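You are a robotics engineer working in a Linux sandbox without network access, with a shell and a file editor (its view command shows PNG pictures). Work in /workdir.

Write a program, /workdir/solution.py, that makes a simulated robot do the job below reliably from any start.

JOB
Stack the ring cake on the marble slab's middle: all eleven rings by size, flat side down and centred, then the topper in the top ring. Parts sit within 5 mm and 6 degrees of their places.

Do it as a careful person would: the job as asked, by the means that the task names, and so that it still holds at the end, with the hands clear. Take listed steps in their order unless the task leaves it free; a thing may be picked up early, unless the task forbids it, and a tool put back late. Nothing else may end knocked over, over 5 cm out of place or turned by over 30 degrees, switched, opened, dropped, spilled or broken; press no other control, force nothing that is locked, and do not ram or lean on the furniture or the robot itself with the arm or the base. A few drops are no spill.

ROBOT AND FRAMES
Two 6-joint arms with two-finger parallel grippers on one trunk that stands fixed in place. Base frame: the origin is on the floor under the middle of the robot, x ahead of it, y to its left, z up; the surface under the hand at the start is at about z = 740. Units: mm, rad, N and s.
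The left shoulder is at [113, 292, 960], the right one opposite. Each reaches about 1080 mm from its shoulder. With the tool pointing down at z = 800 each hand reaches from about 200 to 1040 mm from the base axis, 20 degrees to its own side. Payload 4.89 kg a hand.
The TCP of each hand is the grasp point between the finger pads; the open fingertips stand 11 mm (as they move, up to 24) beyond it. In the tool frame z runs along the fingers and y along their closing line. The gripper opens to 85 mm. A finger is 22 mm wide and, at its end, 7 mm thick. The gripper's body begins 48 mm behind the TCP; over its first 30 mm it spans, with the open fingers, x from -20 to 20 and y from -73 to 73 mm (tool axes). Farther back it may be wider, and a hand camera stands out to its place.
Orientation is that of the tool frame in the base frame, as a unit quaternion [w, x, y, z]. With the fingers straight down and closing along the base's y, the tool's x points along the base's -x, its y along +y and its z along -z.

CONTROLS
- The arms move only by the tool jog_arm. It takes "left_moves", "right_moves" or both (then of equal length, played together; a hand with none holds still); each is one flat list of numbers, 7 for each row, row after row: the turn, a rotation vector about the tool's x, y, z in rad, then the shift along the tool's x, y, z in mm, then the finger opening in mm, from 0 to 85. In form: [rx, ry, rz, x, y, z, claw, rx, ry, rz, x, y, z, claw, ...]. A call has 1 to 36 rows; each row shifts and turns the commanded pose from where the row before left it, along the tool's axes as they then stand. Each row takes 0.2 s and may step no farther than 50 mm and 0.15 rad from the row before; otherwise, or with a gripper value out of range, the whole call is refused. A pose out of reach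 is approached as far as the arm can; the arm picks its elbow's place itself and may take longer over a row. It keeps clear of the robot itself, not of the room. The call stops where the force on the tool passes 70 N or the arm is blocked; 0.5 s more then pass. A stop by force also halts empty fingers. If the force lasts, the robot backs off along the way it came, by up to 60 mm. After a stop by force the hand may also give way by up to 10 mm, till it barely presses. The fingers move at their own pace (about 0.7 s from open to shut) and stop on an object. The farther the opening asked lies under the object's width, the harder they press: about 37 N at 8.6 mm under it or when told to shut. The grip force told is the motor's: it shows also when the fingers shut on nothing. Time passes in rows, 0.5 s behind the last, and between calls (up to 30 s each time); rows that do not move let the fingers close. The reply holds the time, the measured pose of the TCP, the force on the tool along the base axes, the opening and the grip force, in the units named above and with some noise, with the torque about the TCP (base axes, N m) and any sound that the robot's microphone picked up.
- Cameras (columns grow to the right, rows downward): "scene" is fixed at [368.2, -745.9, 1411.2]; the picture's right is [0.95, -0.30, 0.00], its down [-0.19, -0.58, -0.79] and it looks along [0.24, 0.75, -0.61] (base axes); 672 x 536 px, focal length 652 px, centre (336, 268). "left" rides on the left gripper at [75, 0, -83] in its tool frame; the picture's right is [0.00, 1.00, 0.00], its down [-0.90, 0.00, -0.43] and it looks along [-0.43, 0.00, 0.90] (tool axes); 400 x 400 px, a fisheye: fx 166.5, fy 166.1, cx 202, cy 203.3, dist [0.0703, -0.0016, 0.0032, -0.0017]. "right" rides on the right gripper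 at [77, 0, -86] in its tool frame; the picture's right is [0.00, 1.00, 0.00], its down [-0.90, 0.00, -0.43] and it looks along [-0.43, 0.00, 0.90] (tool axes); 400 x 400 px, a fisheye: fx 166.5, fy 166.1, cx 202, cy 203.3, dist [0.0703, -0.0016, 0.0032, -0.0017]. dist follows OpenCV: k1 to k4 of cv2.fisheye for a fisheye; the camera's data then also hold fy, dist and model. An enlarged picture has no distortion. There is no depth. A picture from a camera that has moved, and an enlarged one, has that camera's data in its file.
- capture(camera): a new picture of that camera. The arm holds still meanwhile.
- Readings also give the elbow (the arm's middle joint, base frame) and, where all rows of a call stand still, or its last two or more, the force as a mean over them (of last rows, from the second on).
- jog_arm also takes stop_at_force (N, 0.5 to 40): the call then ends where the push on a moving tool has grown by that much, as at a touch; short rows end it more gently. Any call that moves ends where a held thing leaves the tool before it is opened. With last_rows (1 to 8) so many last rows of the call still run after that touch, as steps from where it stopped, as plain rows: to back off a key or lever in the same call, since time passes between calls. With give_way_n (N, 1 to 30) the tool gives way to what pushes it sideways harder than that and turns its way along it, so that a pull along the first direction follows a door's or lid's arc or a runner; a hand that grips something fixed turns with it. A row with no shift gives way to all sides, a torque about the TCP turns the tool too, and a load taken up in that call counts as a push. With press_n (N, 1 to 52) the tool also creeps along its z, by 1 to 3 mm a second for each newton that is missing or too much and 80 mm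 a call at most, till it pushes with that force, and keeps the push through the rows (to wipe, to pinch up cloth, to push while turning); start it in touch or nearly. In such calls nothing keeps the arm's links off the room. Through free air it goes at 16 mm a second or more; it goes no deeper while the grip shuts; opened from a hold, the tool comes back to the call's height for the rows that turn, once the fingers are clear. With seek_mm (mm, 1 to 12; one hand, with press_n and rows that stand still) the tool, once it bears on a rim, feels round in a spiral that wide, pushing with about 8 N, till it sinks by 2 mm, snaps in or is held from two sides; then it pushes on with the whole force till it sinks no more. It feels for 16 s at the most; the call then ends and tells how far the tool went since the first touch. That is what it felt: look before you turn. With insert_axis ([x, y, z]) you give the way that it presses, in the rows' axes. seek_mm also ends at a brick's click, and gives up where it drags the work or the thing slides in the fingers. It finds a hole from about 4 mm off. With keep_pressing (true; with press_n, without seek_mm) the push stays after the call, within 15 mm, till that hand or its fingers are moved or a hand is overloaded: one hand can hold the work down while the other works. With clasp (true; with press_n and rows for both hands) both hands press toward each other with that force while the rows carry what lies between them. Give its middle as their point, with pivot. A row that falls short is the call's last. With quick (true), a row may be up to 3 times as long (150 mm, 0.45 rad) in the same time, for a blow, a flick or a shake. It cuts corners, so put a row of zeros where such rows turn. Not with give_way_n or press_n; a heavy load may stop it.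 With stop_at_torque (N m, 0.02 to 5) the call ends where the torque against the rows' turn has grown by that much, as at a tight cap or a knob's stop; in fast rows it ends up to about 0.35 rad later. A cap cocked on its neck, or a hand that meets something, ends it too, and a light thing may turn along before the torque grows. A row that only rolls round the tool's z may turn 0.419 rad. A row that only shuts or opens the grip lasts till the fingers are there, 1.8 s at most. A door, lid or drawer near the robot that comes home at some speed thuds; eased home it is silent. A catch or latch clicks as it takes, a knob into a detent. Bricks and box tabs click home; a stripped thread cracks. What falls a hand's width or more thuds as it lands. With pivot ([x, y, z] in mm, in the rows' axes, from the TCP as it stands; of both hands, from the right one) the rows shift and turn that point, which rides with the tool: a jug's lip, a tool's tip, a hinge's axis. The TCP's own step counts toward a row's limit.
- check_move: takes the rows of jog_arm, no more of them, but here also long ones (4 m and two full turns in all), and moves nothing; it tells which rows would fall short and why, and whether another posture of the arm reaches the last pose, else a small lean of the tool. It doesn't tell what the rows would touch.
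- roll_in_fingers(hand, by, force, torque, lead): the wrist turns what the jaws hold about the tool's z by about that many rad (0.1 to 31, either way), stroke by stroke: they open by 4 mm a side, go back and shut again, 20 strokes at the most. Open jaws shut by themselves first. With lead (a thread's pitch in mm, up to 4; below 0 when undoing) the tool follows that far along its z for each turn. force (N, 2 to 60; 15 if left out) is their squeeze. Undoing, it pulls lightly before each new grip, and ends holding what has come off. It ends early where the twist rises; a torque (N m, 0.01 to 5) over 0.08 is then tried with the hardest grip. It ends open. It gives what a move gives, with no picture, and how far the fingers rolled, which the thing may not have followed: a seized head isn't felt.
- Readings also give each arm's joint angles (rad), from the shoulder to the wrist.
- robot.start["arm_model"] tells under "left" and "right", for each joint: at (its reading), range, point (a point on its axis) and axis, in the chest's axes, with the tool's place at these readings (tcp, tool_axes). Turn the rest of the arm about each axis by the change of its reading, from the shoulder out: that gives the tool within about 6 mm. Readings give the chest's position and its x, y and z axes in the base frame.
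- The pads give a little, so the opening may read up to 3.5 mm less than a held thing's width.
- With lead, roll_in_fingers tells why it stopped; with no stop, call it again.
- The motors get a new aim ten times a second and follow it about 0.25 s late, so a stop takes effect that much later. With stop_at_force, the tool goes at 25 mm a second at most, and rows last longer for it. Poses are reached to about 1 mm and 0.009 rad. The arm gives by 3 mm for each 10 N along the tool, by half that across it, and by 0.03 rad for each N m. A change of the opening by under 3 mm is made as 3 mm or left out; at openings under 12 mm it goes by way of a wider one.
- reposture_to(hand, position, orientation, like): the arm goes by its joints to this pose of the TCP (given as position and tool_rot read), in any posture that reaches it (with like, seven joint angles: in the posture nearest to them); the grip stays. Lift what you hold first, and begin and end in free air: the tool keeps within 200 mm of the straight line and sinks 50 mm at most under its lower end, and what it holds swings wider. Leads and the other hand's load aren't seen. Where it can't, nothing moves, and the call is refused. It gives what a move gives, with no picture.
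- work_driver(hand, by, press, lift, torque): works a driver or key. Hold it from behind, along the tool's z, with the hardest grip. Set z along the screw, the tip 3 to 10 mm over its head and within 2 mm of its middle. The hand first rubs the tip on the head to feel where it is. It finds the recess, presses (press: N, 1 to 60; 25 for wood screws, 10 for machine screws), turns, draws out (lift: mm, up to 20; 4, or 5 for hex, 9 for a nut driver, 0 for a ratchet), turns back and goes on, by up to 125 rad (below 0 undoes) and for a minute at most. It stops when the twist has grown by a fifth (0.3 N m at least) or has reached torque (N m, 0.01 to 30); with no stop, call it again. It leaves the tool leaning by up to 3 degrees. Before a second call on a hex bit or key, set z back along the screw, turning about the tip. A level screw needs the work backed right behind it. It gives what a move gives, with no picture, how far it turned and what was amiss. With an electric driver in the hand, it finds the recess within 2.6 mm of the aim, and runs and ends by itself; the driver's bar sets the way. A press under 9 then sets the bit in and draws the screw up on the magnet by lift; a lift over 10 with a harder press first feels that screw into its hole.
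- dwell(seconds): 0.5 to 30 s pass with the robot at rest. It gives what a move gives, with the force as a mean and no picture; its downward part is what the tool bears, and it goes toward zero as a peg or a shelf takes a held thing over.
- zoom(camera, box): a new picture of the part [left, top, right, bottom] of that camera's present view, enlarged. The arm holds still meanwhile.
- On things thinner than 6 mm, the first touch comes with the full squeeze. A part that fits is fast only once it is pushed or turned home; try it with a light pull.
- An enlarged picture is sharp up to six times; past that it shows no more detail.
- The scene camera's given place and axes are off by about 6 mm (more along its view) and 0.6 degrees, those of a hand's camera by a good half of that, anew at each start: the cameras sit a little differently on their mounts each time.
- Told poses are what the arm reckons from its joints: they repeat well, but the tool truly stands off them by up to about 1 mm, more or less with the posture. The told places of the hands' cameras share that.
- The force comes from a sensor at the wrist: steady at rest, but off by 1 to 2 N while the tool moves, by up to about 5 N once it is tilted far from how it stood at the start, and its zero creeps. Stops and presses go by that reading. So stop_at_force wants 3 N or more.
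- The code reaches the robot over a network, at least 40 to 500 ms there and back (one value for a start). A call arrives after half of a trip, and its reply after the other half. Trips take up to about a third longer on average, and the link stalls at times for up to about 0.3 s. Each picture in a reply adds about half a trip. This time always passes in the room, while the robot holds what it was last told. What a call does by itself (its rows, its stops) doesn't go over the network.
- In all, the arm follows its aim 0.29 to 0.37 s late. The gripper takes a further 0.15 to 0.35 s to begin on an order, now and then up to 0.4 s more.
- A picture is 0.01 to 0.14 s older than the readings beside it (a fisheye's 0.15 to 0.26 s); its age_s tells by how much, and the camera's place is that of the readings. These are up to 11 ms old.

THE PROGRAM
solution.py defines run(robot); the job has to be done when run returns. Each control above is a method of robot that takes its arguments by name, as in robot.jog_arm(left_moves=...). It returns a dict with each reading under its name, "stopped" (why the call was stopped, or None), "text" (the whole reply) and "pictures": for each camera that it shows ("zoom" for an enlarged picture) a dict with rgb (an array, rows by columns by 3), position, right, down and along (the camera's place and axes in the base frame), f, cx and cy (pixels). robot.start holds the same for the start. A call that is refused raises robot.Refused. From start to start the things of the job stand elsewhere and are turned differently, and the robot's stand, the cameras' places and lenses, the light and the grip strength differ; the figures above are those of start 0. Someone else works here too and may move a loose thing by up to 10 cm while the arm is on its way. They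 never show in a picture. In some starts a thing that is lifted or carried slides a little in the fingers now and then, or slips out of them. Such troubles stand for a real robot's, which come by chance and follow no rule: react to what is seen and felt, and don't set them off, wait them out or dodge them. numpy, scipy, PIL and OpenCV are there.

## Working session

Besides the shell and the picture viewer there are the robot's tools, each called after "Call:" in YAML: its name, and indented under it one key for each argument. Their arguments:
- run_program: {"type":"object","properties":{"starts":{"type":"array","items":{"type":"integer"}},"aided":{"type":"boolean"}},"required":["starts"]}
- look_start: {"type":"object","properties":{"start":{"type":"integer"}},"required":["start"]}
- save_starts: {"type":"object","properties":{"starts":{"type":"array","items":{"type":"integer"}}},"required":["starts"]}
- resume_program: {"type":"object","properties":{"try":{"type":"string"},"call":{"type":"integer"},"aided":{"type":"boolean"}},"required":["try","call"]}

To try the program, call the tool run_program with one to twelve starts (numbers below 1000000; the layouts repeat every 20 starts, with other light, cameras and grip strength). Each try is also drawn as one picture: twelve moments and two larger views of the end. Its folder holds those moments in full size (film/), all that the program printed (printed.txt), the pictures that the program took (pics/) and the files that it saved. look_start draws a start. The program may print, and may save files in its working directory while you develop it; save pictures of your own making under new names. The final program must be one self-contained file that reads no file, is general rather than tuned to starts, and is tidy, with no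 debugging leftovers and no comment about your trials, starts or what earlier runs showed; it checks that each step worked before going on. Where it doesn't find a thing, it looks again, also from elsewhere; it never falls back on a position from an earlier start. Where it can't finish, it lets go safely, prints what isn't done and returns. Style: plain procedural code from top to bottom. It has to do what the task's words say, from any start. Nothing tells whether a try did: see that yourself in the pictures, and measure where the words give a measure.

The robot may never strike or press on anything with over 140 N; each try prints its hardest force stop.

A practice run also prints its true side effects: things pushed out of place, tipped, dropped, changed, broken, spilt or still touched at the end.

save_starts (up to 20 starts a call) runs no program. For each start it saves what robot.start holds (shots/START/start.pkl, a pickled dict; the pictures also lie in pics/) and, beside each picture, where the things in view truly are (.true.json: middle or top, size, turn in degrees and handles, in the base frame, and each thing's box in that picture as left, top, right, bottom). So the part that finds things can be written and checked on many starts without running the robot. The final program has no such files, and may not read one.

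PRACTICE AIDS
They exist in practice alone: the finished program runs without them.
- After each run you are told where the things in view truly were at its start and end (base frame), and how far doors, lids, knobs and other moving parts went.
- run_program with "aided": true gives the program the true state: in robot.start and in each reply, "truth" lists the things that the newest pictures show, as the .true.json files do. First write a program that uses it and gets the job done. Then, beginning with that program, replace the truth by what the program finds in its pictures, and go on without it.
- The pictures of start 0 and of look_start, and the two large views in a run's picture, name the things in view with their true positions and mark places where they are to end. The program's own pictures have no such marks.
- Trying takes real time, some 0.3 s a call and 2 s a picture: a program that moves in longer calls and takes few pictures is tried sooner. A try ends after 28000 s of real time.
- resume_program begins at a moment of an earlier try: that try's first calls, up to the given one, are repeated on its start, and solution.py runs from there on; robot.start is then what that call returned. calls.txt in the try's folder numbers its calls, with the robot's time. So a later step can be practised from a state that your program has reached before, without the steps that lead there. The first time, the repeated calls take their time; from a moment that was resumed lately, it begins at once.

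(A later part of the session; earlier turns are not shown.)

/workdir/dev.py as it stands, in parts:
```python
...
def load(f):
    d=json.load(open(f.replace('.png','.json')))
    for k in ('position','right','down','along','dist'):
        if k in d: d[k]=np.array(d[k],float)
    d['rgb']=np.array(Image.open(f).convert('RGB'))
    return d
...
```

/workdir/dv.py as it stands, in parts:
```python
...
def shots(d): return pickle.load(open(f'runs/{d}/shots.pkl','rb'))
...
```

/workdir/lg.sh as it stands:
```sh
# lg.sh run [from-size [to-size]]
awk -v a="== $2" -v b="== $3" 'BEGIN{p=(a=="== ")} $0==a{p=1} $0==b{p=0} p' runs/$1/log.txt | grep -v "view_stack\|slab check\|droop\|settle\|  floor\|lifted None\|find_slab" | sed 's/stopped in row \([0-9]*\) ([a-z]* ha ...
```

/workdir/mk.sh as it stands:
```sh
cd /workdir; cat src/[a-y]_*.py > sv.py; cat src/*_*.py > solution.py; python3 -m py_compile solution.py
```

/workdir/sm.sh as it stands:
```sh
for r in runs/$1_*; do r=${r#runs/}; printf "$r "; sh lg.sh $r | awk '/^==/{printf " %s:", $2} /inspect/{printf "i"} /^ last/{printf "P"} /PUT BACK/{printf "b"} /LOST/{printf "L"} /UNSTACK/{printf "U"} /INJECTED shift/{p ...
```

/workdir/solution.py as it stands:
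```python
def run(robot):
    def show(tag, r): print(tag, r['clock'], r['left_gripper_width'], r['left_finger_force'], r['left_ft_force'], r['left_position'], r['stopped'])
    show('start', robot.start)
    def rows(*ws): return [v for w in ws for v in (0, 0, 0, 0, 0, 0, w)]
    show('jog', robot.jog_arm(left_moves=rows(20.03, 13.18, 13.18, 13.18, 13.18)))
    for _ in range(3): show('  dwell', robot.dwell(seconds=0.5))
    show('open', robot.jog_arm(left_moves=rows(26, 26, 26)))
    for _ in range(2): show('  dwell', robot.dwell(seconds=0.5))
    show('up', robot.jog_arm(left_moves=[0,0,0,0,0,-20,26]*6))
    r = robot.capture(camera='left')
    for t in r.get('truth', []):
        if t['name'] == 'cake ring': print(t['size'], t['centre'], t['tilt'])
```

```bash
cd /workdir; sh mk.sh; cat t42.py; python3 t42.py 2>&1 | tail -30; sh sm.sh 047
```

```text
import pickle,glob,numpy as np,os,sys
np.set_printoptions(precision=1,suppress=True,linewidth=200)
RINGS=(150,140,130,120,110,100,90,80,70,60,50)
tot=0
for f in sorted(glob.glob('runs/0*/shots.pkl')):
    r=f.split('/')[1]
    if int(r[:3])<int(sys.argv[1]): continue
    try: S=pickle.load(open(f,'rb'))
    except Exception as e: continue
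    if not S or 'truth' not in S[0]: continue
    for i in range(len(S)-1):
        s,t=S[i],S[i+1]
        if s['tag']=='over' and 'marble' in s['truth']:
            tot+=1
            m=np.array(s['truth']['marble']['centre'],float)
            for d in s['stacked']:
                if d in s['truth'] and d in t['truth']:
                    a,b=np.array(s['truth'][d]['centre'],float),np.array(t['truth'][d]['centre'],float)
                    if np.linalg.norm(a-b)>2.5 or abs(s['truth'][d]['yaw']-t['truth'][d]['yaw'])>2.5:
                        n=len(s['stacked']); top=RINGS[n] if n<11 else 36
                        print(r,i,'placing',top,'w',s['w'],'moved',d,a-m,b-m,'yaw',s['truth'][d]['yaw'],t['truth'][d]['yaw'],'| top',np.array(s['truth'][top]['centre'])-m,s['truth'][top]['yaw'],'t',s['truth'][top]['tilt'],np.array(t['truth'][top]['centre'])-m,t['truth'][top]['yaw'])
print(tot)
Traceback (most recent call last):
  File "/workdir/t42.py", line 7, in <module>
    if int(r[:3])<int(sys.argv[1]): continue
                      ~~~~~~~~^^^
IndexError: list index out of range
047_start100  150:. 140:. 130:. 120:. 110:. 100:. 90:. 80:. 70:. 60:iPofsnfs 50:. 36:iPliPl.
047_start101  150:iPofsnfs 140:. 130:. 120:. 110:. 100:. 90:. 80:. 70:. 60:. 50:. 36:.
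047_start102  150:. 140:. 130:. 120:. 110:. 100:. 90:. 80:. 70:. 60:. 50:. 36:.
047_start103  150:. 140:iPofsnfsnfs 130:. 120:. 110:iPiPbiPb. 100:. 90:. 80:. 70:. 60:. 50:. 36:.
047_start104  150:. 140:. 130:. 120:. 110:. 100:. 90:. 80:. 70:. 60:. 50:. 36:.
047_start105  150:iPliPl. 140:. 130:. 120:. 110:. 100:. 90:. 80:iPofsnfs 70:. 60:. 50:. 36:.
047_start106  150:. 140:. 130:iPofsnfs 120:. 110:iPbiPb. 100:!. 90:. 80:. 70:. 60:. 50:. 36:.
047_start107  150:. 140:iPofsnfs 130:iPloLfifs. 120:iPb. 110:. 100:iPofifs. 90:. 80:. 70:. 60:. 50:. 36:.
047_start108  150:. 140:. 130:. 120:. 110:iPb. 100:. 90:. 80:. 70:. 60:. 50:iPofsnfs 36:.
047_start109  150:. 140:. 130:iPofi. 120:. 110:iPbiPofsifsiPbiPbiPofsifsiPbiPb. 100:iPb. 90:iPofsnfsnfs 80:. 70:. 60:. 50:iPl. 36:.
```

```bash
cd /workdir; python3 t42.py 20 2>&1 | cut -c1-200 | tail -30; ls runs/047_start109; grep -il "broken" runs/0*/*.txt | head -30
```

```text
024_start2 93 placing 36 w 35.6 moved 50 [  0.   1. 177.] [  1.  -2. 176.] yaw 119.0 120.0 | top [  1.  -3. 225.] 90.0 t 1 [  1.  -3. 197.] 89.0
033_start5 65 placing 90 w 48.9 moved 110 [ 4. -4. 80.] [  9. -14.  78.] yaw -108.0 -109.0 | top [  0.   0. 143.] -32.0 t 1 [  0.  -9. 112.] -33.0
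033_start5 65 placing 90 w 48.9 moved 100 [ 2. -2. 97.] [  7. -11.  95.] yaw -68.0 -69.0 | top [  0.   0. 143.] -32.0 t 1 [  0.  -9. 112.] -33.0
033_start5 86 placing 60 w 53.6 moved 80 [  2.  -1. 130.] [  4.  -4. 129.] yaw 13.0 12.0 | top [  0.   1. 191.] 88.0 t 0 [  0.   1. 163.] 86.0
033_start5 86 placing 60 w 53.6 moved 70 [ -1.  -2. 146.] [  2.  -6. 145.] yaw 48.0 48.0 | top [  0.   1. 191.] 88.0 t 0 [  0.   1. 163.] 86.0
033_start5 91 placing 50 w 45.2 moved 60 [  0.   1. 163.] [  1.  -3. 162.] yaw 86.0 87.0 | top [ -1.   0. 207.] 130.0 t 0 [  0.  -1. 179.] 130.0
033_start5 98 placing 36 w 35.1 moved 50 [  0.  -1. 179.] [  3.  -6. 178.] yaw 130.0 127.0 | top [  0.   1. 225.] 88.0 t 1 [  6.  -8. 195.] 84.0
036_start6 50 placing 140 w 14.1 moved 150 [ 4.  1. 54.] [ 7.  1. 17.] yaw 83.0 83.0 | top [21.  3. 71.] 122.0 t 8 [ 9.  0. 33.] 121.0
041_start16 84 placing 140 w 14.4 moved 150 [-21. 120.  11.] [-22. 130.  10.] yaw 106.0 107.0 | top [-1. -2. 38.] 139.0 t 20 [ 0. -6. 17.] 138.0
043_start15 292 placing 36 w 35.3 moved 50 [  2.  -1. 176.] [  2.   4. 176.] yaw 129.0 131.0 | top [  4.   0. 221.] -130.0 t 138 [  4.   1. 198.] -140.0
047_start107 64 placing 120 w 80.4 moved 130 [ 1.  0. 49.] [ 7. -9. 49.] yaw 171.0 162.0 | top [ 0.  1. 94.] -148.0 t 1 [ 0.  2. 65.] -148.0
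047_start109 33 placing 130 w 14.0 moved 140 [-1. -1. 33.] [19.  2. 33.] yaw 124.0 139.0 | top [  1.   0. 109.] 170.0 t 2 [-2. 14. 49.] 148.0
054_start112 198 placing 36 w 35.5 moved 50 [  1.   7. 177.] [  1.   2. 177.] yaw 135.0 134.0 | top [  1.   1. 225.] 85.0 t 0 [  1.   2. 194.] 85.0
456
calls.txt
film
film.png
log.txt
pics
printed.txt
shots.pkl
solution.py
```

```bash
cd /workdir; cat > solution.py <<'EOF'
def run(robot):
    def show(tag, r): print(tag, r['clock'], r['left_gripper_width'], r['left_finger_force'], r['left_ft_force'], r['stopped'])
    def rows(*ws): return [v for w in ws for v in (0, 0, 0, 0, 0, 0, w)]
    show('jog', robot.jog_arm(left_moves=rows(20.03, 13.1, 13.1, 13.1, 13.1)))
    for _ in range(3): show('  dwell', robot.dwell(seconds=0.5))
    for _ in range(6): show('  dwell', robot.dwell(seconds=5))
    show('open', robot.jog_arm(left_moves=rows(26, 26, 26)))
    show('up', robot.jog_arm(left_moves=[0,0,0,0,0,-20,26]*6))
EOF
```

```text
(no output)
```

Call:
resume_program:
  try: "054_start111"
  call: 33

```text
start 111: the program ran to its end; ended at 114 s after 12 calls; force stops 0; side effects: cake ring0 broken; picture: runs/057_start111/film.png
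truly, at the start (base frame, mm): marble cake slab middle [607.0, -71.0, 749.0], turned -176.0 degrees; cake ring middle [796.0, 275.0, 752.0], turned 90.0 degrees; cake ring middle [797.0, -414.0, 752.0], turned 131.0 degrees; cake ring middle [672.0, 145.0, 752.0], turned 170.0 degrees; cake ring middle [665.0, -276.0, 752.0], turned -149.0 degrees; cake ring middle [811.0, -264.0, 752.0], turned -109.0 degrees; cake ring middle [820.0, 125.0, 752.0], turned -70.0 degrees; cake ring middle [663.0, -450.0, 752.0], turned -29.0 degrees; cake ring middle [650.0, 305.0, 752.0], turned 10.0 degrees; cake ring middle [796.0, 275.0, 752.0], turned 50.0 degrees; cake ring middle [797.0, -414.0, 752.0], turned 91.0 degrees; cake ring middle [672.0, 145.0, 752.0], turned 130.0 degrees; chocolate topper middle [611.0, -367.0, 765.0], turned 91.0 degrees; grey baking sheet middle [738.0, 215.0, 744.0], turned -90.0 degrees; black baking sheet middle [736.0, -349.0, 744.0], turned -89.0 degrees
truly, at the end (base frame, mm): marble cake slab middle [607.0, -71.0, 749.0], turned -176.0 degrees; cake ring middle [795.0, 275.0, 752.0], turned 90.0 degrees; cake ring middle [797.0, -414.0, 752.0], turned 131.0 degrees; cake ring middle [672.0, 145.0, 752.0], turned 170.0 degrees; cake ring middle [665.0, -276.0, 752.0], turned -149.0 degrees; cake ring middle [811.0, -264.0, 752.0], turned -109.0 degrees; cake ring middle [820.0, 125.0, 752.0], turned -70.0 degrees; cake ring middle [663.0, -450.0, 752.0], turned -29.0 degrees; cake ring middle [650.0, 305.0, 752.0], turned 10.0 degrees; cake ring middle [788.0, 277.0, 752.0], turned 49.0 degrees; cake ring middle [797.0, -414.0, 752.0], turned 91.0 degrees; cake ring middle [672.0, 145.0, 752.0], turned 130.0 degrees; chocolate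 topper middle [611.0, -367.0, 765.0], turned 91.0 degrees; grey baking sheet middle [738.0, 215.0, 744.0], turned -90.0 degrees; black baking sheet middle [736.0, -349.0, 744.0], turned -89.0 degrees
jog 72.6 14.0 6.6 [0.1, -0.6, 0.7] None
  dwell 73.8 14.0 5.9 [0.3, -0.5, 0.7] None
  dwell 75.0 13.7 36.6 [0.3, -0.5, 0.9] None
  dwell 76.2 14.8 6.4 [0.5, -0.8, 0.5] None
  dwell 82.0 13.7 2.6 [0.3, -0.5, 1.0] None
  dwell 87.7 13.7 2.2 [0.3, -0.5, 1.2] None
  dwell 93.4 13.7 1.8 [0.2, -0.8, 0.8] None
  dwell 99.1 13.3 2.3 [0.1, -0.6, 0.9] None
  dwell 104.8 13.7 2.2 [0.3, -0.4, 1.1] None
  dwell 110.5 13.3 2.0 [0.6, -0.8, 0.7] None
open 112.3 26.3 0.2 [0.2, -0.7, 1.1] None
up 114.3 26.3 0.0 [0.1, -0.6, 0.4] None
```

```bash
cd /workdir; cat > solution.py <<'EOF'
def run(robot):
    def show(tag, r): print(tag, r['clock'], r['left_gripper_width'], r['left_finger_force'], r['left_ft_force'], r['stopped'])
    def rows(*ws): return [v for w in ws for v in (0, 0, 0, 0, 0, 0, w)]
    show('jog', robot.jog_arm(left_moves=rows(20.03, 20.03, 20.03, 20.03, 20.03)))
    for _ in range(6): show('  dwell', robot.dwell(seconds=0.5))
    show('up', robot.jog_arm(left_moves=[0,0,0,0,0,-20,20.03]*6))
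EOF
sed -n 25,40p runs/054_start111/calls.txt | cut -c1-160
```

```text
25 55.8 s jog_arm
26 56.0 s zoom
27 59.1 s jog_arm
28 59.4 s zoom
29 63.6 s jog_arm
30 63.8 s capture
31 65.0 s jog_arm
32 68.0 s jog_arm
33 69.6 s jog_arm
34 72.6 s jog_arm
35 73.8 s dwell
36 75.0 s dwell
37 76.2 s dwell
38 77.5 s dwell
39 80.5 s jog_arm
40 81.8 s dwell
```

Call:
resume_program:
  try: "054_start111"
  call: 33

```text
start 111: the program ran to its end; ended at 81 s after 8 calls; force stops 0; side effects: none; picture: runs/058_start111/film.png
truly, at the start (base frame, mm): marble cake slab middle [607.0, -71.0, 749.0], turned -176.0 degrees; cake ring middle [796.0, 275.0, 752.0], turned 90.0 degrees; cake ring middle [797.0, -414.0, 752.0], turned 131.0 degrees; cake ring middle [672.0, 145.0, 752.0], turned 170.0 degrees; cake ring middle [665.0, -276.0, 752.0], turned -149.0 degrees; cake ring middle [811.0, -264.0, 752.0], turned -109.0 degrees; cake ring middle [820.0, 125.0, 752.0], turned -70.0 degrees; cake ring middle [663.0, -450.0, 752.0], turned -29.0 degrees; cake ring middle [650.0, 305.0, 752.0], turned 10.0 degrees; cake ring middle [796.0, 275.0, 752.0], turned 50.0 degrees; cake ring middle [797.0, -414.0, 752.0], turned 91.0 degrees; cake ring middle [672.0, 145.0, 752.0], turned 130.0 degrees; chocolate topper middle [611.0, -367.0, 765.0], turned 91.0 degrees; grey baking sheet middle [738.0, 215.0, 744.0], turned -90.0 degrees; black baking sheet middle [736.0, -349.0, 744.0], turned -89.0 degrees
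truly, at the end (base frame, mm): marble cake slab middle [607.0, -71.0, 749.0], turned -176.0 degrees; cake ring middle [796.0, 275.0, 752.0], turned 90.0 degrees; cake ring middle [797.0, -414.0, 752.0], turned 131.0 degrees; cake ring middle [672.0, 145.0, 752.0], turned 170.0 degrees; cake ring middle [665.0, -276.0, 752.0], turned -149.0 degrees; cake ring middle [811.0, -264.0, 752.0], turned -109.0 degrees; cake ring middle [820.0, 125.0, 752.0], turned -70.0 degrees; cake ring middle [663.0, -450.0, 752.0], turned -29.0 degrees; cake ring middle [650.0, 305.0, 752.0], turned 10.0 degrees; cake ring middle [796.0, 275.0, 752.0], turned 50.0 degrees; cake ring middle [797.0, -414.0, 752.0], turned 91.0 degrees; cake ring middle [672.0, 145.0, 752.0], turned 130.0 degrees; chocolate topper middle [611.0, -367.0, 765.0], turned 91.0 degrees; grey baking sheet middle [738.0, 215.0, 744.0], turned -90.0 degrees; black baking sheet middle [736.0, -349.0, 744.0], turned -89.0 degrees
jog 71.4 20.5 0.1 [0.3, -0.6, 0.5] None
  dwell 72.7 20.5 0.1 [0.3, -0.7, 0.8] None
  dwell 73.9 20.5 0.0 [0.1, -0.6, 0.7] None
  dwell 75.1 20.5 0.0 [0.4, -0.7, 0.9] None
  dwell 76.3 20.5 0.0 [0.4, -0.8, 0.6] None
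  dwell 77.5 20.5 0.0 [0.3, -0.8, 0.7] None
  dwell 78.7 20.5 0.1 [0.4, -0.6, 0.5] None
up 80.7 20.5 0.1 [0.3, -0.4, 0.2] None
```

```bash
cd /workdir; cat > solution.py <<'EOF'
def run(robot):
    def show(tag, r): print(tag, r['clock'], r['left_gripper_width'], r['left_finger_force'], r['left_ft_force'], r['stopped'])
    def rows(*ws): return [v for w in ws for v in (0, 0, 0, 0, 0, 0, w)]
    show('jog', robot.jog_arm(left_moves=rows(20.03, 13.1, 13.1, 13.1, 13.1)))
    show('  dwell', robot.dwell(seconds=0.5))
    for _ in range(14):
        r = robot.capture(camera='left')
        print([(t['size'][:2], t['centre'], t['yaw'], t['tilt']) for t in r['truth'] if t['name'] == 'cake ring' and abs(t['centre'][0] - 790) < 40 and abs(t['centre'][1] - 275) < 50])
    show('  dwell', robot.dwell(seconds=0.5))
EOF
```

```text
(no output)
```

Call:
resume_program:
  try: "054_start111"
  call: 33
  aided: true

```text
start 111: the program ran to its end; ended at 80 s after 17 calls; force stops 0; side effects: cake ring0 broken; cake ring0 is still touched; picture: runs/059_start111/film.png
truly, at the start (base frame, mm): marble cake slab middle [607.0, -71.0, 749.0], turned -176.0 degrees; cake ring middle [796.0, 275.0, 752.0], turned 90.0 degrees; cake ring middle [797.0, -414.0, 752.0], turned 131.0 degrees; cake ring middle [672.0, 145.0, 752.0], turned 170.0 degrees; cake ring middle [665.0, -276.0, 752.0], turned -149.0 degrees; cake ring middle [811.0, -264.0, 752.0], turned -109.0 degrees; cake ring middle [820.0, 125.0, 752.0], turned -70.0 degrees; cake ring middle [663.0, -450.0, 752.0], turned -29.0 degrees; cake ring middle [650.0, 305.0, 752.0], turned 10.0 degrees; cake ring middle [796.0, 275.0, 752.0], turned 50.0 degrees; cake ring middle [797.0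, -414.0, 752.0], turned 91.0 degrees; cake ring middle [672.0, 145.0, 752.0], turned 130.0 degrees; chocolate topper middle [611.0, -367.0, 765.0], turned 91.0 degrees; grey baking sheet middle [738.0, 215.0, 744.0], turned -90.0 degrees; black baking sheet middle [736.0, -349.0, 744.0], turned -89.0 degrees
truly, at the end (base frame, mm): marble cake slab middle [607.0, -71.0, 749.0], turned -176.0 degrees; cake ring middle [795.0, 275.0, 752.0], turned 90.0 degrees; cake ring middle [797.0, -414.0, 752.0], turned 131.0 degrees; cake ring middle [672.0, 145.0, 752.0], turned 170.0 degrees; cake ring middle [665.0, -276.0, 752.0], turned -149.0 degrees; cake ring middle [811.0, -264.0, 752.0], turned -109.0 degrees; cake ring middle [820.0, 125.0, 752.0], turned -70.0 degrees; cake ring middle [663.0, -450.0, 752.0], turned -29.0 degrees; cake ring middle [650.0, 305.0, 752.0], turned 10.0 degrees; cake ring middle [786.0, 277.0, 752.0], turned 49.0 degrees; cake ring middle [797.0, -414.0, 752.0], turned 91.0 degrees; cake ring middle [672.0, 145.0, 752.0], turned 130.0 degrees; chocolate topper middle [611.0, -367.0, 765.0], turned 91.0 degrees; grey baking sheet middle [738.0, 215.0, 744.0], turned -90.0 degrees; black baking sheet middle [736.0, -349.0, 744.0], turned -89.0 degrees
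jog 72.6 14.0 6.6 [0.1, -0.6, 0.7] None
  dwell 73.8 14.0 5.9 [0.3, -0.5, 0.7] None
[([150.0, 150.0], [795.0, 275.0, 752.0], 90.0, 0), ([70.0, 70.0], [796.0, 275.0, 752.0], 50.0, 0)]
[([150.0, 150.0], [795.0, 275.0, 752.0], 90.0, 0), ([70.0, 70.0], [796.0, 275.0, 752.0], 50.0, 0)]
[([150.0, 150.0], [795.0, 275.0, 752.0], 90.0, 0), ([70.0, 70.0], [796.0, 275.0, 752.0], 50.0, 0)]
[([150.0, 150.0], [795.0, 275.0, 752.0], 90.0, 0), ([70.0, 70.0], [795.0, 275.0, 752.0], 50.0, 0)]
[([150.0, 150.0], [795.0, 275.0, 752.0], 90.0, 0), ([70.0, 70.0], [787.0, 278.0, 752.0], 49.0, 0)]
[([150.0, 150.0], [795.0, 275.0, 752.0], 90.0, 0), ([70.0, 70.0], [786.0, 277.0, 752.0], 49.0, 0)]
[([150.0, 150.0], [795.0, 275.0, 752.0], 90.0, 0), ([70.0, 70.0], [786.0, 277.0, 752.0], 49.0, 0)]
[([150.0, 150.0], [795.0, 275.0, 752.0], 90.0, 0), ([70.0, 70.0], [786.0, 277.0, 752.0], 49.0, 0)]
[([150.0, 150.0], [795.0, 275.0, 752.0], 90.0, 0), ([70.0, 70.0], [786.0, 277.0, 752.0], 49.0, 0)]
[([150.0, 150.0], [795.0, 275.0, 752.0], 90.0, 0), ([70.0, 70.0], [786.0, 277.0, 752.0], 49.0, 0)]
[([150.0, 150.0], [795.0, 275.0, 752.0], 90.0, 0), ([70.0, 70.0], [786.0, 277.0, 752.0], 49.0, 0)]
[([150.0, 150.0], [795.0, 275.0, 752.0], 90.0, 0), ([70.0, 70.0], [786.0, 277.0, 752.0], 49.0, 0)]
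[([150.0, 150.0], [795.0, 275.0, 752.0], 90.0, 0), ([70.0, 70.0], [786.0, 277.0, 752.0], 49.0, 0)]
[([150.0, 150.0], [795.0, 275.0, 752.0], 90.0, 0), ([70.0, 70.0], [786.0, 277.0, 752.0], 49.0, 0)]
  dwell 79.5 13.7 2.5 [0.4, -0.4, 0.9] None
```

```bash
cd /workdir; cat > solution.py <<'EOF'
def run(robot):
    def show(tag, r): print(tag, r['clock'], r['left_gripper_width'], r['left_finger_force'], r['left_ft_force'], r['stopped'])
    def rows(*ws): return [v for w in ws for v in (0, 0, 0, 0, 0, 0, w)]
    show('jog', robot.jog_arm(left_moves=rows(20.03, 13.6, 13.6, 13.6, 13.6)))
    for _ in range(6): show('  dwell', robot.dwell(seconds=0.5))
    for _ in range(3): show('  dwell', robot.dwell(seconds=5))
    show('open', robot.jog_arm(left_moves=rows(26, 26, 26)))
    show('up', robot.jog_arm(left_moves=[0,0,0,0,0,-20,26]*6))
EOF
```

```text
(no output)
```

Call:
resume_program:
  try: "054_start111"
  call: 33

```text
start 111: the program ran to its end; ended at 101 s after 12 calls; force stops 0; side effects: none; picture: runs/060_start111/film.png
truly, at the start (base frame, mm): marble cake slab middle [607.0, -71.0, 749.0], turned -176.0 degrees; cake ring middle [796.0, 275.0, 752.0], turned 90.0 degrees; cake ring middle [797.0, -414.0, 752.0], turned 131.0 degrees; cake ring middle [672.0, 145.0, 752.0], turned 170.0 degrees; cake ring middle [665.0, -276.0, 752.0], turned -149.0 degrees; cake ring middle [811.0, -264.0, 752.0], turned -109.0 degrees; cake ring middle [820.0, 125.0, 752.0], turned -70.0 degrees; cake ring middle [663.0, -450.0, 752.0], turned -29.0 degrees; cake ring middle [650.0, 305.0, 752.0], turned 10.0 degrees; cake ring middle [796.0, 275.0, 752.0], turned 50.0 degrees; cake ring middle [797.0, -414.0, 752.0], turned 91.0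 degrees; cake ring middle [672.0, 145.0, 752.0], turned 130.0 degrees; chocolate topper middle [611.0, -367.0, 765.0], turned 91.0 degrees; grey baking sheet middle [738.0, 215.0, 744.0], turned -90.0 degrees; black baking sheet middle [736.0, -349.0, 744.0], turned -89.0 degrees
truly, at the end (base frame, mm): marble cake slab middle [607.0, -71.0, 749.0], turned -176.0 degrees; cake ring middle [795.0, 275.0, 752.0], turned 90.0 degrees; cake ring middle [797.0, -414.0, 752.0], turned 131.0 degrees; cake ring middle [672.0, 145.0, 752.0], turned 170.0 degrees; cake ring middle [665.0, -276.0, 752.0], turned -149.0 degrees; cake ring middle [811.0, -264.0, 752.0], turned -109.0 degrees; cake ring middle [820.0, 125.0, 752.0], turned -70.0 degrees; cake ring middle [663.0, -450.0, 752.0], turned -29.0 degrees; cake ring middle [650.0, 305.0, 752.0], turned 10.0 degrees; cake ring middle [796.0, 275.0, 752.0], turned 50.0 degrees; cake ring middle [797.0, -414.0, 752.0], turned 91.0 degrees; cake ring middle [672.0, 145.0, 752.0], turned 130.0 degrees; chocolate topper middle [611.0, -367.0, 765.0], turned 91.0 degrees; grey baking sheet middle [738.0, 215.0, 744.0], turned -90.0 degrees; black baking sheet middle [736.0, -349.0, 744.0], turned -89.0 degrees
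jog 72.4 14.4 6.7 [0.3, -0.4, 0.9] None
  dwell 73.6 14.4 3.4 [0.2, -0.4, 0.8] None
  dwell 74.8 14.4 3.8 [0.5, -0.3, 0.8] None
  dwell 76.0 14.4 3.9 [0.4, -0.4, 0.8] None
  dwell 77.3 14.4 3.9 [0.5, -0.4, 0.7] None
  dwell 78.5 14.4 3.6 [0.3, -0.4, 0.7] None
  dwell 79.7 14.4 3.2 [0.7, -0.3, 0.8] None
  dwell 85.4 14.4 3.8 [0.8, -0.6, 0.8] None
  dwell 91.1 14.4 3.6 [0.3, -0.3, 0.6] None
  dwell 96.8 14.4 3.6 [0.3, -0.6, 1.1] None
open 98.6 26.3 0.2 [0.2, -0.7, 0.8] None
up 100.6 26.3 0.0 [0.1, -0.9, 0.7] None
```

```bash
cd /workdir; cat > solution.py <<'EOF'
def run(robot):
    def show(tag, r): print(tag, r['clock'], r['left_gripper_width'], r['left_finger_force'], r['stopped'] or '', end=' | ')
    def rows(*ws): return [v for w in ws for v in (0, 0, 0, 0, 0, 0, w)]
    def jog(tag, r): show(tag, robot.jog_arm(left_moves=r))
    def wait(n, s=0.5):
        for _ in range(n): show('', robot.dwell(seconds=s))
        print()
    jog('sq', rows(20.03, 13.1, 13.1, 13.1, 13.1))
    jog('lift', [0,0,0,0,0,-4,13.1] + [0,0,0,0,0,-10,13.1] * 3)
    wait(6); wait(4, 5)
    jog('down', [0,0,0,0,0,10,13.1] * 3 + [0,0,0,0,0,4,13.1])
    wait(10)
    jog('open', rows(26, 26, 26))
    jog('up', [0,0,0,0,0,-20,26]*6)
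EOF
```

```text
(no output)
```

Call:
resume_program:
  try: "054_start111"
  call: 33

```text
start 111: the program ran to its end; ended at 122 s after 25 calls; force stops 0; side effects: cake ring0 broken; picture: runs/061_start111/film.png
truly, at the start (base frame, mm): marble cake slab middle [607.0, -71.0, 749.0], turned -176.0 degrees; cake ring middle [796.0, 275.0, 752.0], turned 90.0 degrees; cake ring middle [797.0, -414.0, 752.0], turned 131.0 degrees; cake ring middle [672.0, 145.0, 752.0], turned 170.0 degrees; cake ring middle [665.0, -276.0, 752.0], turned -149.0 degrees; cake ring middle [811.0, -264.0, 752.0], turned -109.0 degrees; cake ring middle [820.0, 125.0, 752.0], turned -70.0 degrees; cake ring middle [663.0, -450.0, 752.0], turned -29.0 degrees; cake ring middle [650.0, 305.0, 752.0], turned 10.0 degrees; cake ring middle [796.0, 275.0, 752.0], turned 50.0 degrees; cake ring middle [797.0, -414.0, 752.0], turned 91.0 degrees; cake ring middle [672.0, 145.0, 752.0], turned 130.0 degrees; chocolate topper middle [611.0, -367.0, 765.0], turned 91.0 degrees; grey baking sheet middle [738.0, 215.0, 744.0], turned -90.0 degrees; black baking sheet middle [736.0, -349.0, 744.0], turned -89.0 degrees
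truly, at the end (base frame, mm): marble cake slab middle [607.0, -71.0, 749.0], turned -176.0 degrees; cake ring middle [796.0, 275.0, 752.0], turned 90.0 degrees; cake ring middle [797.0, -414.0, 752.0], turned 131.0 degrees; cake ring middle [672.0, 145.0, 752.0], turned 170.0 degrees; cake ring middle [665.0, -276.0, 752.0], turned -149.0 degrees; cake ring middle [811.0, -264.0, 752.0], turned -109.0 degrees; cake ring middle [820.0, 125.0, 752.0], turned -70.0 degrees; cake ring middle [663.0, -450.0, 752.0], turned -29.0 degrees; cake ring middle [650.0, 305.0, 752.0], turned 10.0 degrees; cake ring middle [795.0, 275.0, 752.0], turned 50.0 degrees; cake ring middle [797.0, -414.0, 752.0], turned 91.0 degrees; cake ring middle [672.0, 145.0, 752.0], turned 130.0 degrees; chocolate topper middle [611.0, -367.0, 765.0], turned 91.0 degrees; grey baking sheet middle [738.0, 215.0, 744.0], turned -90.0 degrees; black baking sheet middle [736.0, -349.0, 744.0], turned -89.0 degrees
sq 72.6 14.0 6.6  | lift 74.8 17.3 0.1  |  76.0 13.0 0.1  |  77.2 13.0 0.1  |  78.4 13.0 0.0  |  79.6 13.0 0.0  |  80.8 13.0 0.0  |  82.0 13.0 0.1  | 
 87.7 13.0 0.0  |  93.5 13.0 0.1  |  99.2 13.0 0.1  |  104.9 13.0 0.1  | 
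down 105.7 13.0 0.0 stopped in row 1 (left hand): the held thing left the tool; the commanded pose is now the measured one |  107.2 13.0 0.1  |  108.4 13.0 0.0  |  109.6 13.0 0.1  |  110.8 13.0 0.0  |  112.0 13.0 0.1  |  113.2 13.0 0.1  |  114.5 13.0 0.0  |  115.7 13.0 0.0  |  116.9 13.0 0.0  |  118.1 13.0 0.0  | 
open 120.1 25.6 0.1  | up 122.3 25.6 0.0  |
```

```bash
cd /workdir; python3 t50.py 30 | grep -v " 047_\| 054_\| 048_" | awk '$1==150' | cut -c1-130; python3 t50.py 30 | wc -l
```

```text
0Traceback (most recent call last):
  File "/workdir/t50.py", line 19, in <module>
    if (m.startswith('  seat') or m.startswith('  inspect ')) and not wid: wid='wider '+re.search(r'wider (\S+)',m).group(1)
                                                                                        ^^^^^^^^^^^^^^^^^^^^^^^^^^^^^^^^^
AttributeError: 'NoneType' object has no attribute 'group'
Traceback (most recent call last):
  File "/workdir/t50.py", line 19, in <module>
    if (m.startswith('  seat') or m.startswith('  inspect ')) and not wid: wid='wider '+re.search(r'wider (\S+)',m).group(1)
                                                                                        ^^^^^^^^^^^^^^^^^^^^^^^^^^^^^^^^^
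AttributeError: 'NoneType' object has no attribute 'group'
```

```bash
cd /workdir; sed -i "s/and not wid: wid='wider '/and not wid and 'wider' in m: wid='wider '/" t50.py; python3 t50.py 20 > /tmp/sq.txt; wc -l /tmp/sq.txt; grep -v " 047_\| 054_\| 048_" /tmp/sq.txt | awk '$1==150' | cut -c1-110
```

```text
80 /tmp/sq.txt
150 043_16 12.6/14.5/4.2 12.0/14.5/4.4 11.4/13.9/6.0  h2 o1 w13.7 F6.2 wider 1.0
150 043_15 12.6/13.9/6.1  h1 o1 w13.9 F6.0 wider 1.0
150 043_14 12.6/14.5/4.8 12.0/14.0/6.6  h1 o1 w13.7 F6.2 wider 1.1
```

```bash
cd /workdir; cat > solution.py <<'EOF'
def run(robot):
    def show(tag, r): print(tag, r['clock'], r['left_gripper_width'], r['left_finger_force'], r['stopped'] or '', end=' | ')
    def rows(*ws): return [v for w in ws for v in (0, 0, 0, 0, 0, 0, w)]
    def jog(tag, r): show(tag, robot.jog_arm(left_moves=r))
    def wait(n, s=0.5):
        for _ in range(n): show('', robot.dwell(seconds=s))
        print()
    for c in (12.6, 12.9, 13.3, 13.1):
        jog('sq%s' % c, rows(20.03, c, c, c, c))
        wait(6); wait(1, 5)
    jog('open', rows(26, 26, 26))
    jog('up', [0,0,0,0,0,-20,26]*6)
EOF
```

```text
(no output)
```

Call:
resume_program:
  try: "054_start111"
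  call: 33

```text
start 111: the program ran to its end; ended at 137 s after 34 calls; force stops 0; side effects: cake ring0 broken; picture: runs/062_start111/film.png
truly, at the start (base frame, mm): marble cake slab middle [607.0, -71.0, 749.0], turned -176.0 degrees; cake ring middle [796.0, 275.0, 752.0], turned 90.0 degrees; cake ring middle [797.0, -414.0, 752.0], turned 131.0 degrees; cake ring middle [672.0, 145.0, 752.0], turned 170.0 degrees; cake ring middle [665.0, -276.0, 752.0], turned -149.0 degrees; cake ring middle [811.0, -264.0, 752.0], turned -109.0 degrees; cake ring middle [820.0, 125.0, 752.0], turned -70.0 degrees; cake ring middle [663.0, -450.0, 752.0], turned -29.0 degrees; cake ring middle [650.0, 305.0, 752.0], turned 10.0 degrees; cake ring middle [796.0, 275.0, 752.0], turned 50.0 degrees; cake ring middle [797.0, -414.0, 752.0], turned 91.0 degrees; cake ring middle [672.0, 145.0, 752.0], turned 130.0 degrees; chocolate topper middle [611.0, -367.0, 765.0], turned 91.0 degrees; grey baking sheet middle [738.0, 215.0, 744.0], turned -90.0 degrees; black baking sheet middle [736.0, -349.0, 744.0], turned -89.0 degrees
truly, at the end (base frame, mm): marble cake slab middle [607.0, -71.0, 749.0], turned -176.0 degrees; cake ring middle [795.0, 275.0, 752.0], turned 90.0 degrees; cake ring middle [797.0, -414.0, 752.0], turned 131.0 degrees; cake ring middle [672.0, 145.0, 752.0], turned 170.0 degrees; cake ring middle [665.0, -276.0, 752.0], turned -149.0 degrees; cake ring middle [811.0, -264.0, 752.0], turned -109.0 degrees; cake ring middle [820.0, 125.0, 752.0], turned -70.0 degrees; cake ring middle [663.0, -450.0, 752.0], turned -29.0 degrees; cake ring middle [650.0, 305.0, 752.0], turned 10.0 degrees; cake ring middle [788.0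, 276.0, 752.0], turned 50.0 degrees; cake ring middle [797.0, -414.0, 752.0], turned 91.0 degrees; cake ring middle [672.0, 145.0, 752.0], turned 130.0 degrees; chocolate topper middle [611.0, -367.0, 765.0], turned 91.0 degrees; grey baking sheet middle [738.0, 215.0, 744.0], turned -90.0 degrees; black baking sheet middle [736.0, -349.0, 744.0], turned -89.0 degrees
sq12.6 72.4 14.0 8.4  |  73.6 13.7 6.4  |  74.8 13.7 6.7  |  76.0 13.7 6.7  |  77.3 13.7 6.8  |  78.5 13.7 6.4  |  79.7 13.7 6.0  | 
 85.4 13.7 6.2  | 
sq12.9 87.6 14.4 9.2  |  88.8 13.7 36.2  |  90.0 14.8 9.6  |  91.3 14.0 7.1  |  92.5 22.7 0.9  |  93.7 14.0 8.0  |  94.9 11.9 36.2  | 
 100.6 13.7 2.3  | 
sq13.3 104.0 18.4 1.5 stopped in row 5 (left hand): the held thing left the tool; the commanded pose is now the measured one |  105.2 14.0 2.5  |  106.4 14.0 2.2  |  107.6 13.7 1.5  |  108.8 13.7 2.1  |  110.0 13.7 1.1  |  111.2 13.7 1.3  | 
 116.9 13.7 0.9  | 
sq13.1 120.3 22.7 0.0 stopped in row 5 (left hand): the held thing left the tool; the commanded pose is now the measured one |  121.5 14.0 3.7  |  122.7 13.7 3.1  |  123.9 13.7 2.2  |  125.1 13.7 2.0  |  126.3 13.3 2.0  |  127.6 13.3 1.9  | 
 133.3 13.3 1.9  | 
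open 134.9 25.9 0.0  | up 136.9 25.9 0.0  |
```

```bash
cd /workdir; sh mk.sh; cat > t53.py <<'EOF'
import pickle,glob,numpy as np,sys,collections
RINGS=(150,140,130,120,110,100,90,80,70,60,50,36)
out=collections.defaultdict(list)
for f in sorted(glob.glob('runs/0*/shots.pkl')):
    r=f.split('/')[1]
    if int(r[:3]) not in map(int,sys.argv[1:]): continue
    S=pickle.load(open(f,'rb'))
    for i,s in enumerate(S[:-1]):
        if s['tag']=='over' and 'marble' in s['truth']:
            n=len(s['stacked']); d=RINGS[n]; t=s['truth'][d]
            margin=0.45*d if d>=130 else 30
            below=s['truth'][RINGS[n-1]]['foot_top_z'][1] if n else 758
            gap=t['foot_top_z'][0]-margin+1.5-below
            m=np.array(s['truth']['marble']['centre'][:2]); u=S[i+1]['truth'][d]
            out[d].append((gap,t['tilt'],np.linalg.norm(u['centre'][:2]-m)))
for d in RINGS: print(d,' '.join('%.0f/%d/%.0f'%x for x in out[d]))
EOF
python3 t53.py 47 54
```

```text
150 1/2/1 1/1/1 -5/2/1 1/1/1 -6/2/0 1/1/1 1/1/0 0/2/1 -2/2/1 0/2/2 1/2/1 -15/8/19 -3/1/0 0/2/1
140 0/2/0 0/2/1 -0/2/1 2/1/3 -0/2/3 -6/3/2 0/2/1 -0/2/3 -2/2/1 -0/2/1 -0/2/10 -34/20/87 -42/20/89 2/3/2 2/0/8 0/2/12 -4/2/4
130 -1/2/0 -2/2/1 0/2/2 -1/2/0 0/2/2 -7/3/2 0/2/1 -103/0/247 -1/2/1 0/2/3 0/2/14 -1/3/2 0/2/0 1/2/1 0/1/3 1/2/0 0/2/2
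120 2/1/1 2/0/1 0/0/1 2/0/1 2/0/1 2/0/1 0/0/1 -0/1/2 0/0/1 0/1/2 2/1/1 2/1/1
110 2/0/1 2/0/1 0/0/1 2/0/2 2/0/1 2/0/1 -0/0/1 -0/0/1 0/0/1 -106/0/257 -106/0/262 0/0/1 0/0/2 2/0/2
100 -0/0/2 -0/1/1 0/0/2 2/0/1 0/0/1 0/0/1 0/0/1 -122/0/281 0/0/1 2/0/2 0/0/2 -122/0/259 0/0/1 2/0/7
90 -0/0/1 -0/0/1 -2/1/1 2/1/1 2/0/1 0/1/1 -2/1/1 0/1/1 0/0/0 -0/0/4 94/0/1 0/0/2 2/1/3 0/0/1
80 -2/1/1 -0/0/1 0/0/2 2/0/1 -0/0/1 2/0/3 -0/1/0 2/1/1 -0/1/1 2/1/2 2/0/2 0/0/1
70 0/0/1 0/0/0 2/0/1 0/0/1 0/1/0 2/0/2 0/0/2 -0/1/1 2/1/1 2/0/3 0/0/2 2/0/0
60 2/0/2 0/0/0 0/0/2 -0/0/2 -2/1/1 0/0/1 -2/2/1 -2/0/1 -0/0/0 -0/0/2 0/0/1 0/0/1
50 2/0/0 0/0/1 -0/1/2 0/0/2 0/0/1 0/1/1 2/0/1 0/0/2 0/0/4 2/0/0 -0/0/10 2/2/2 2/0/7
36 -10/0/0 -10/0/2 -10/1/2 -8/0/2 -8/0/1 -6/1/0 -10/0/1 -12/0/4 -8/1/1 -10/1/1 -12/0/4 -10/0/4 -10/0/2
```

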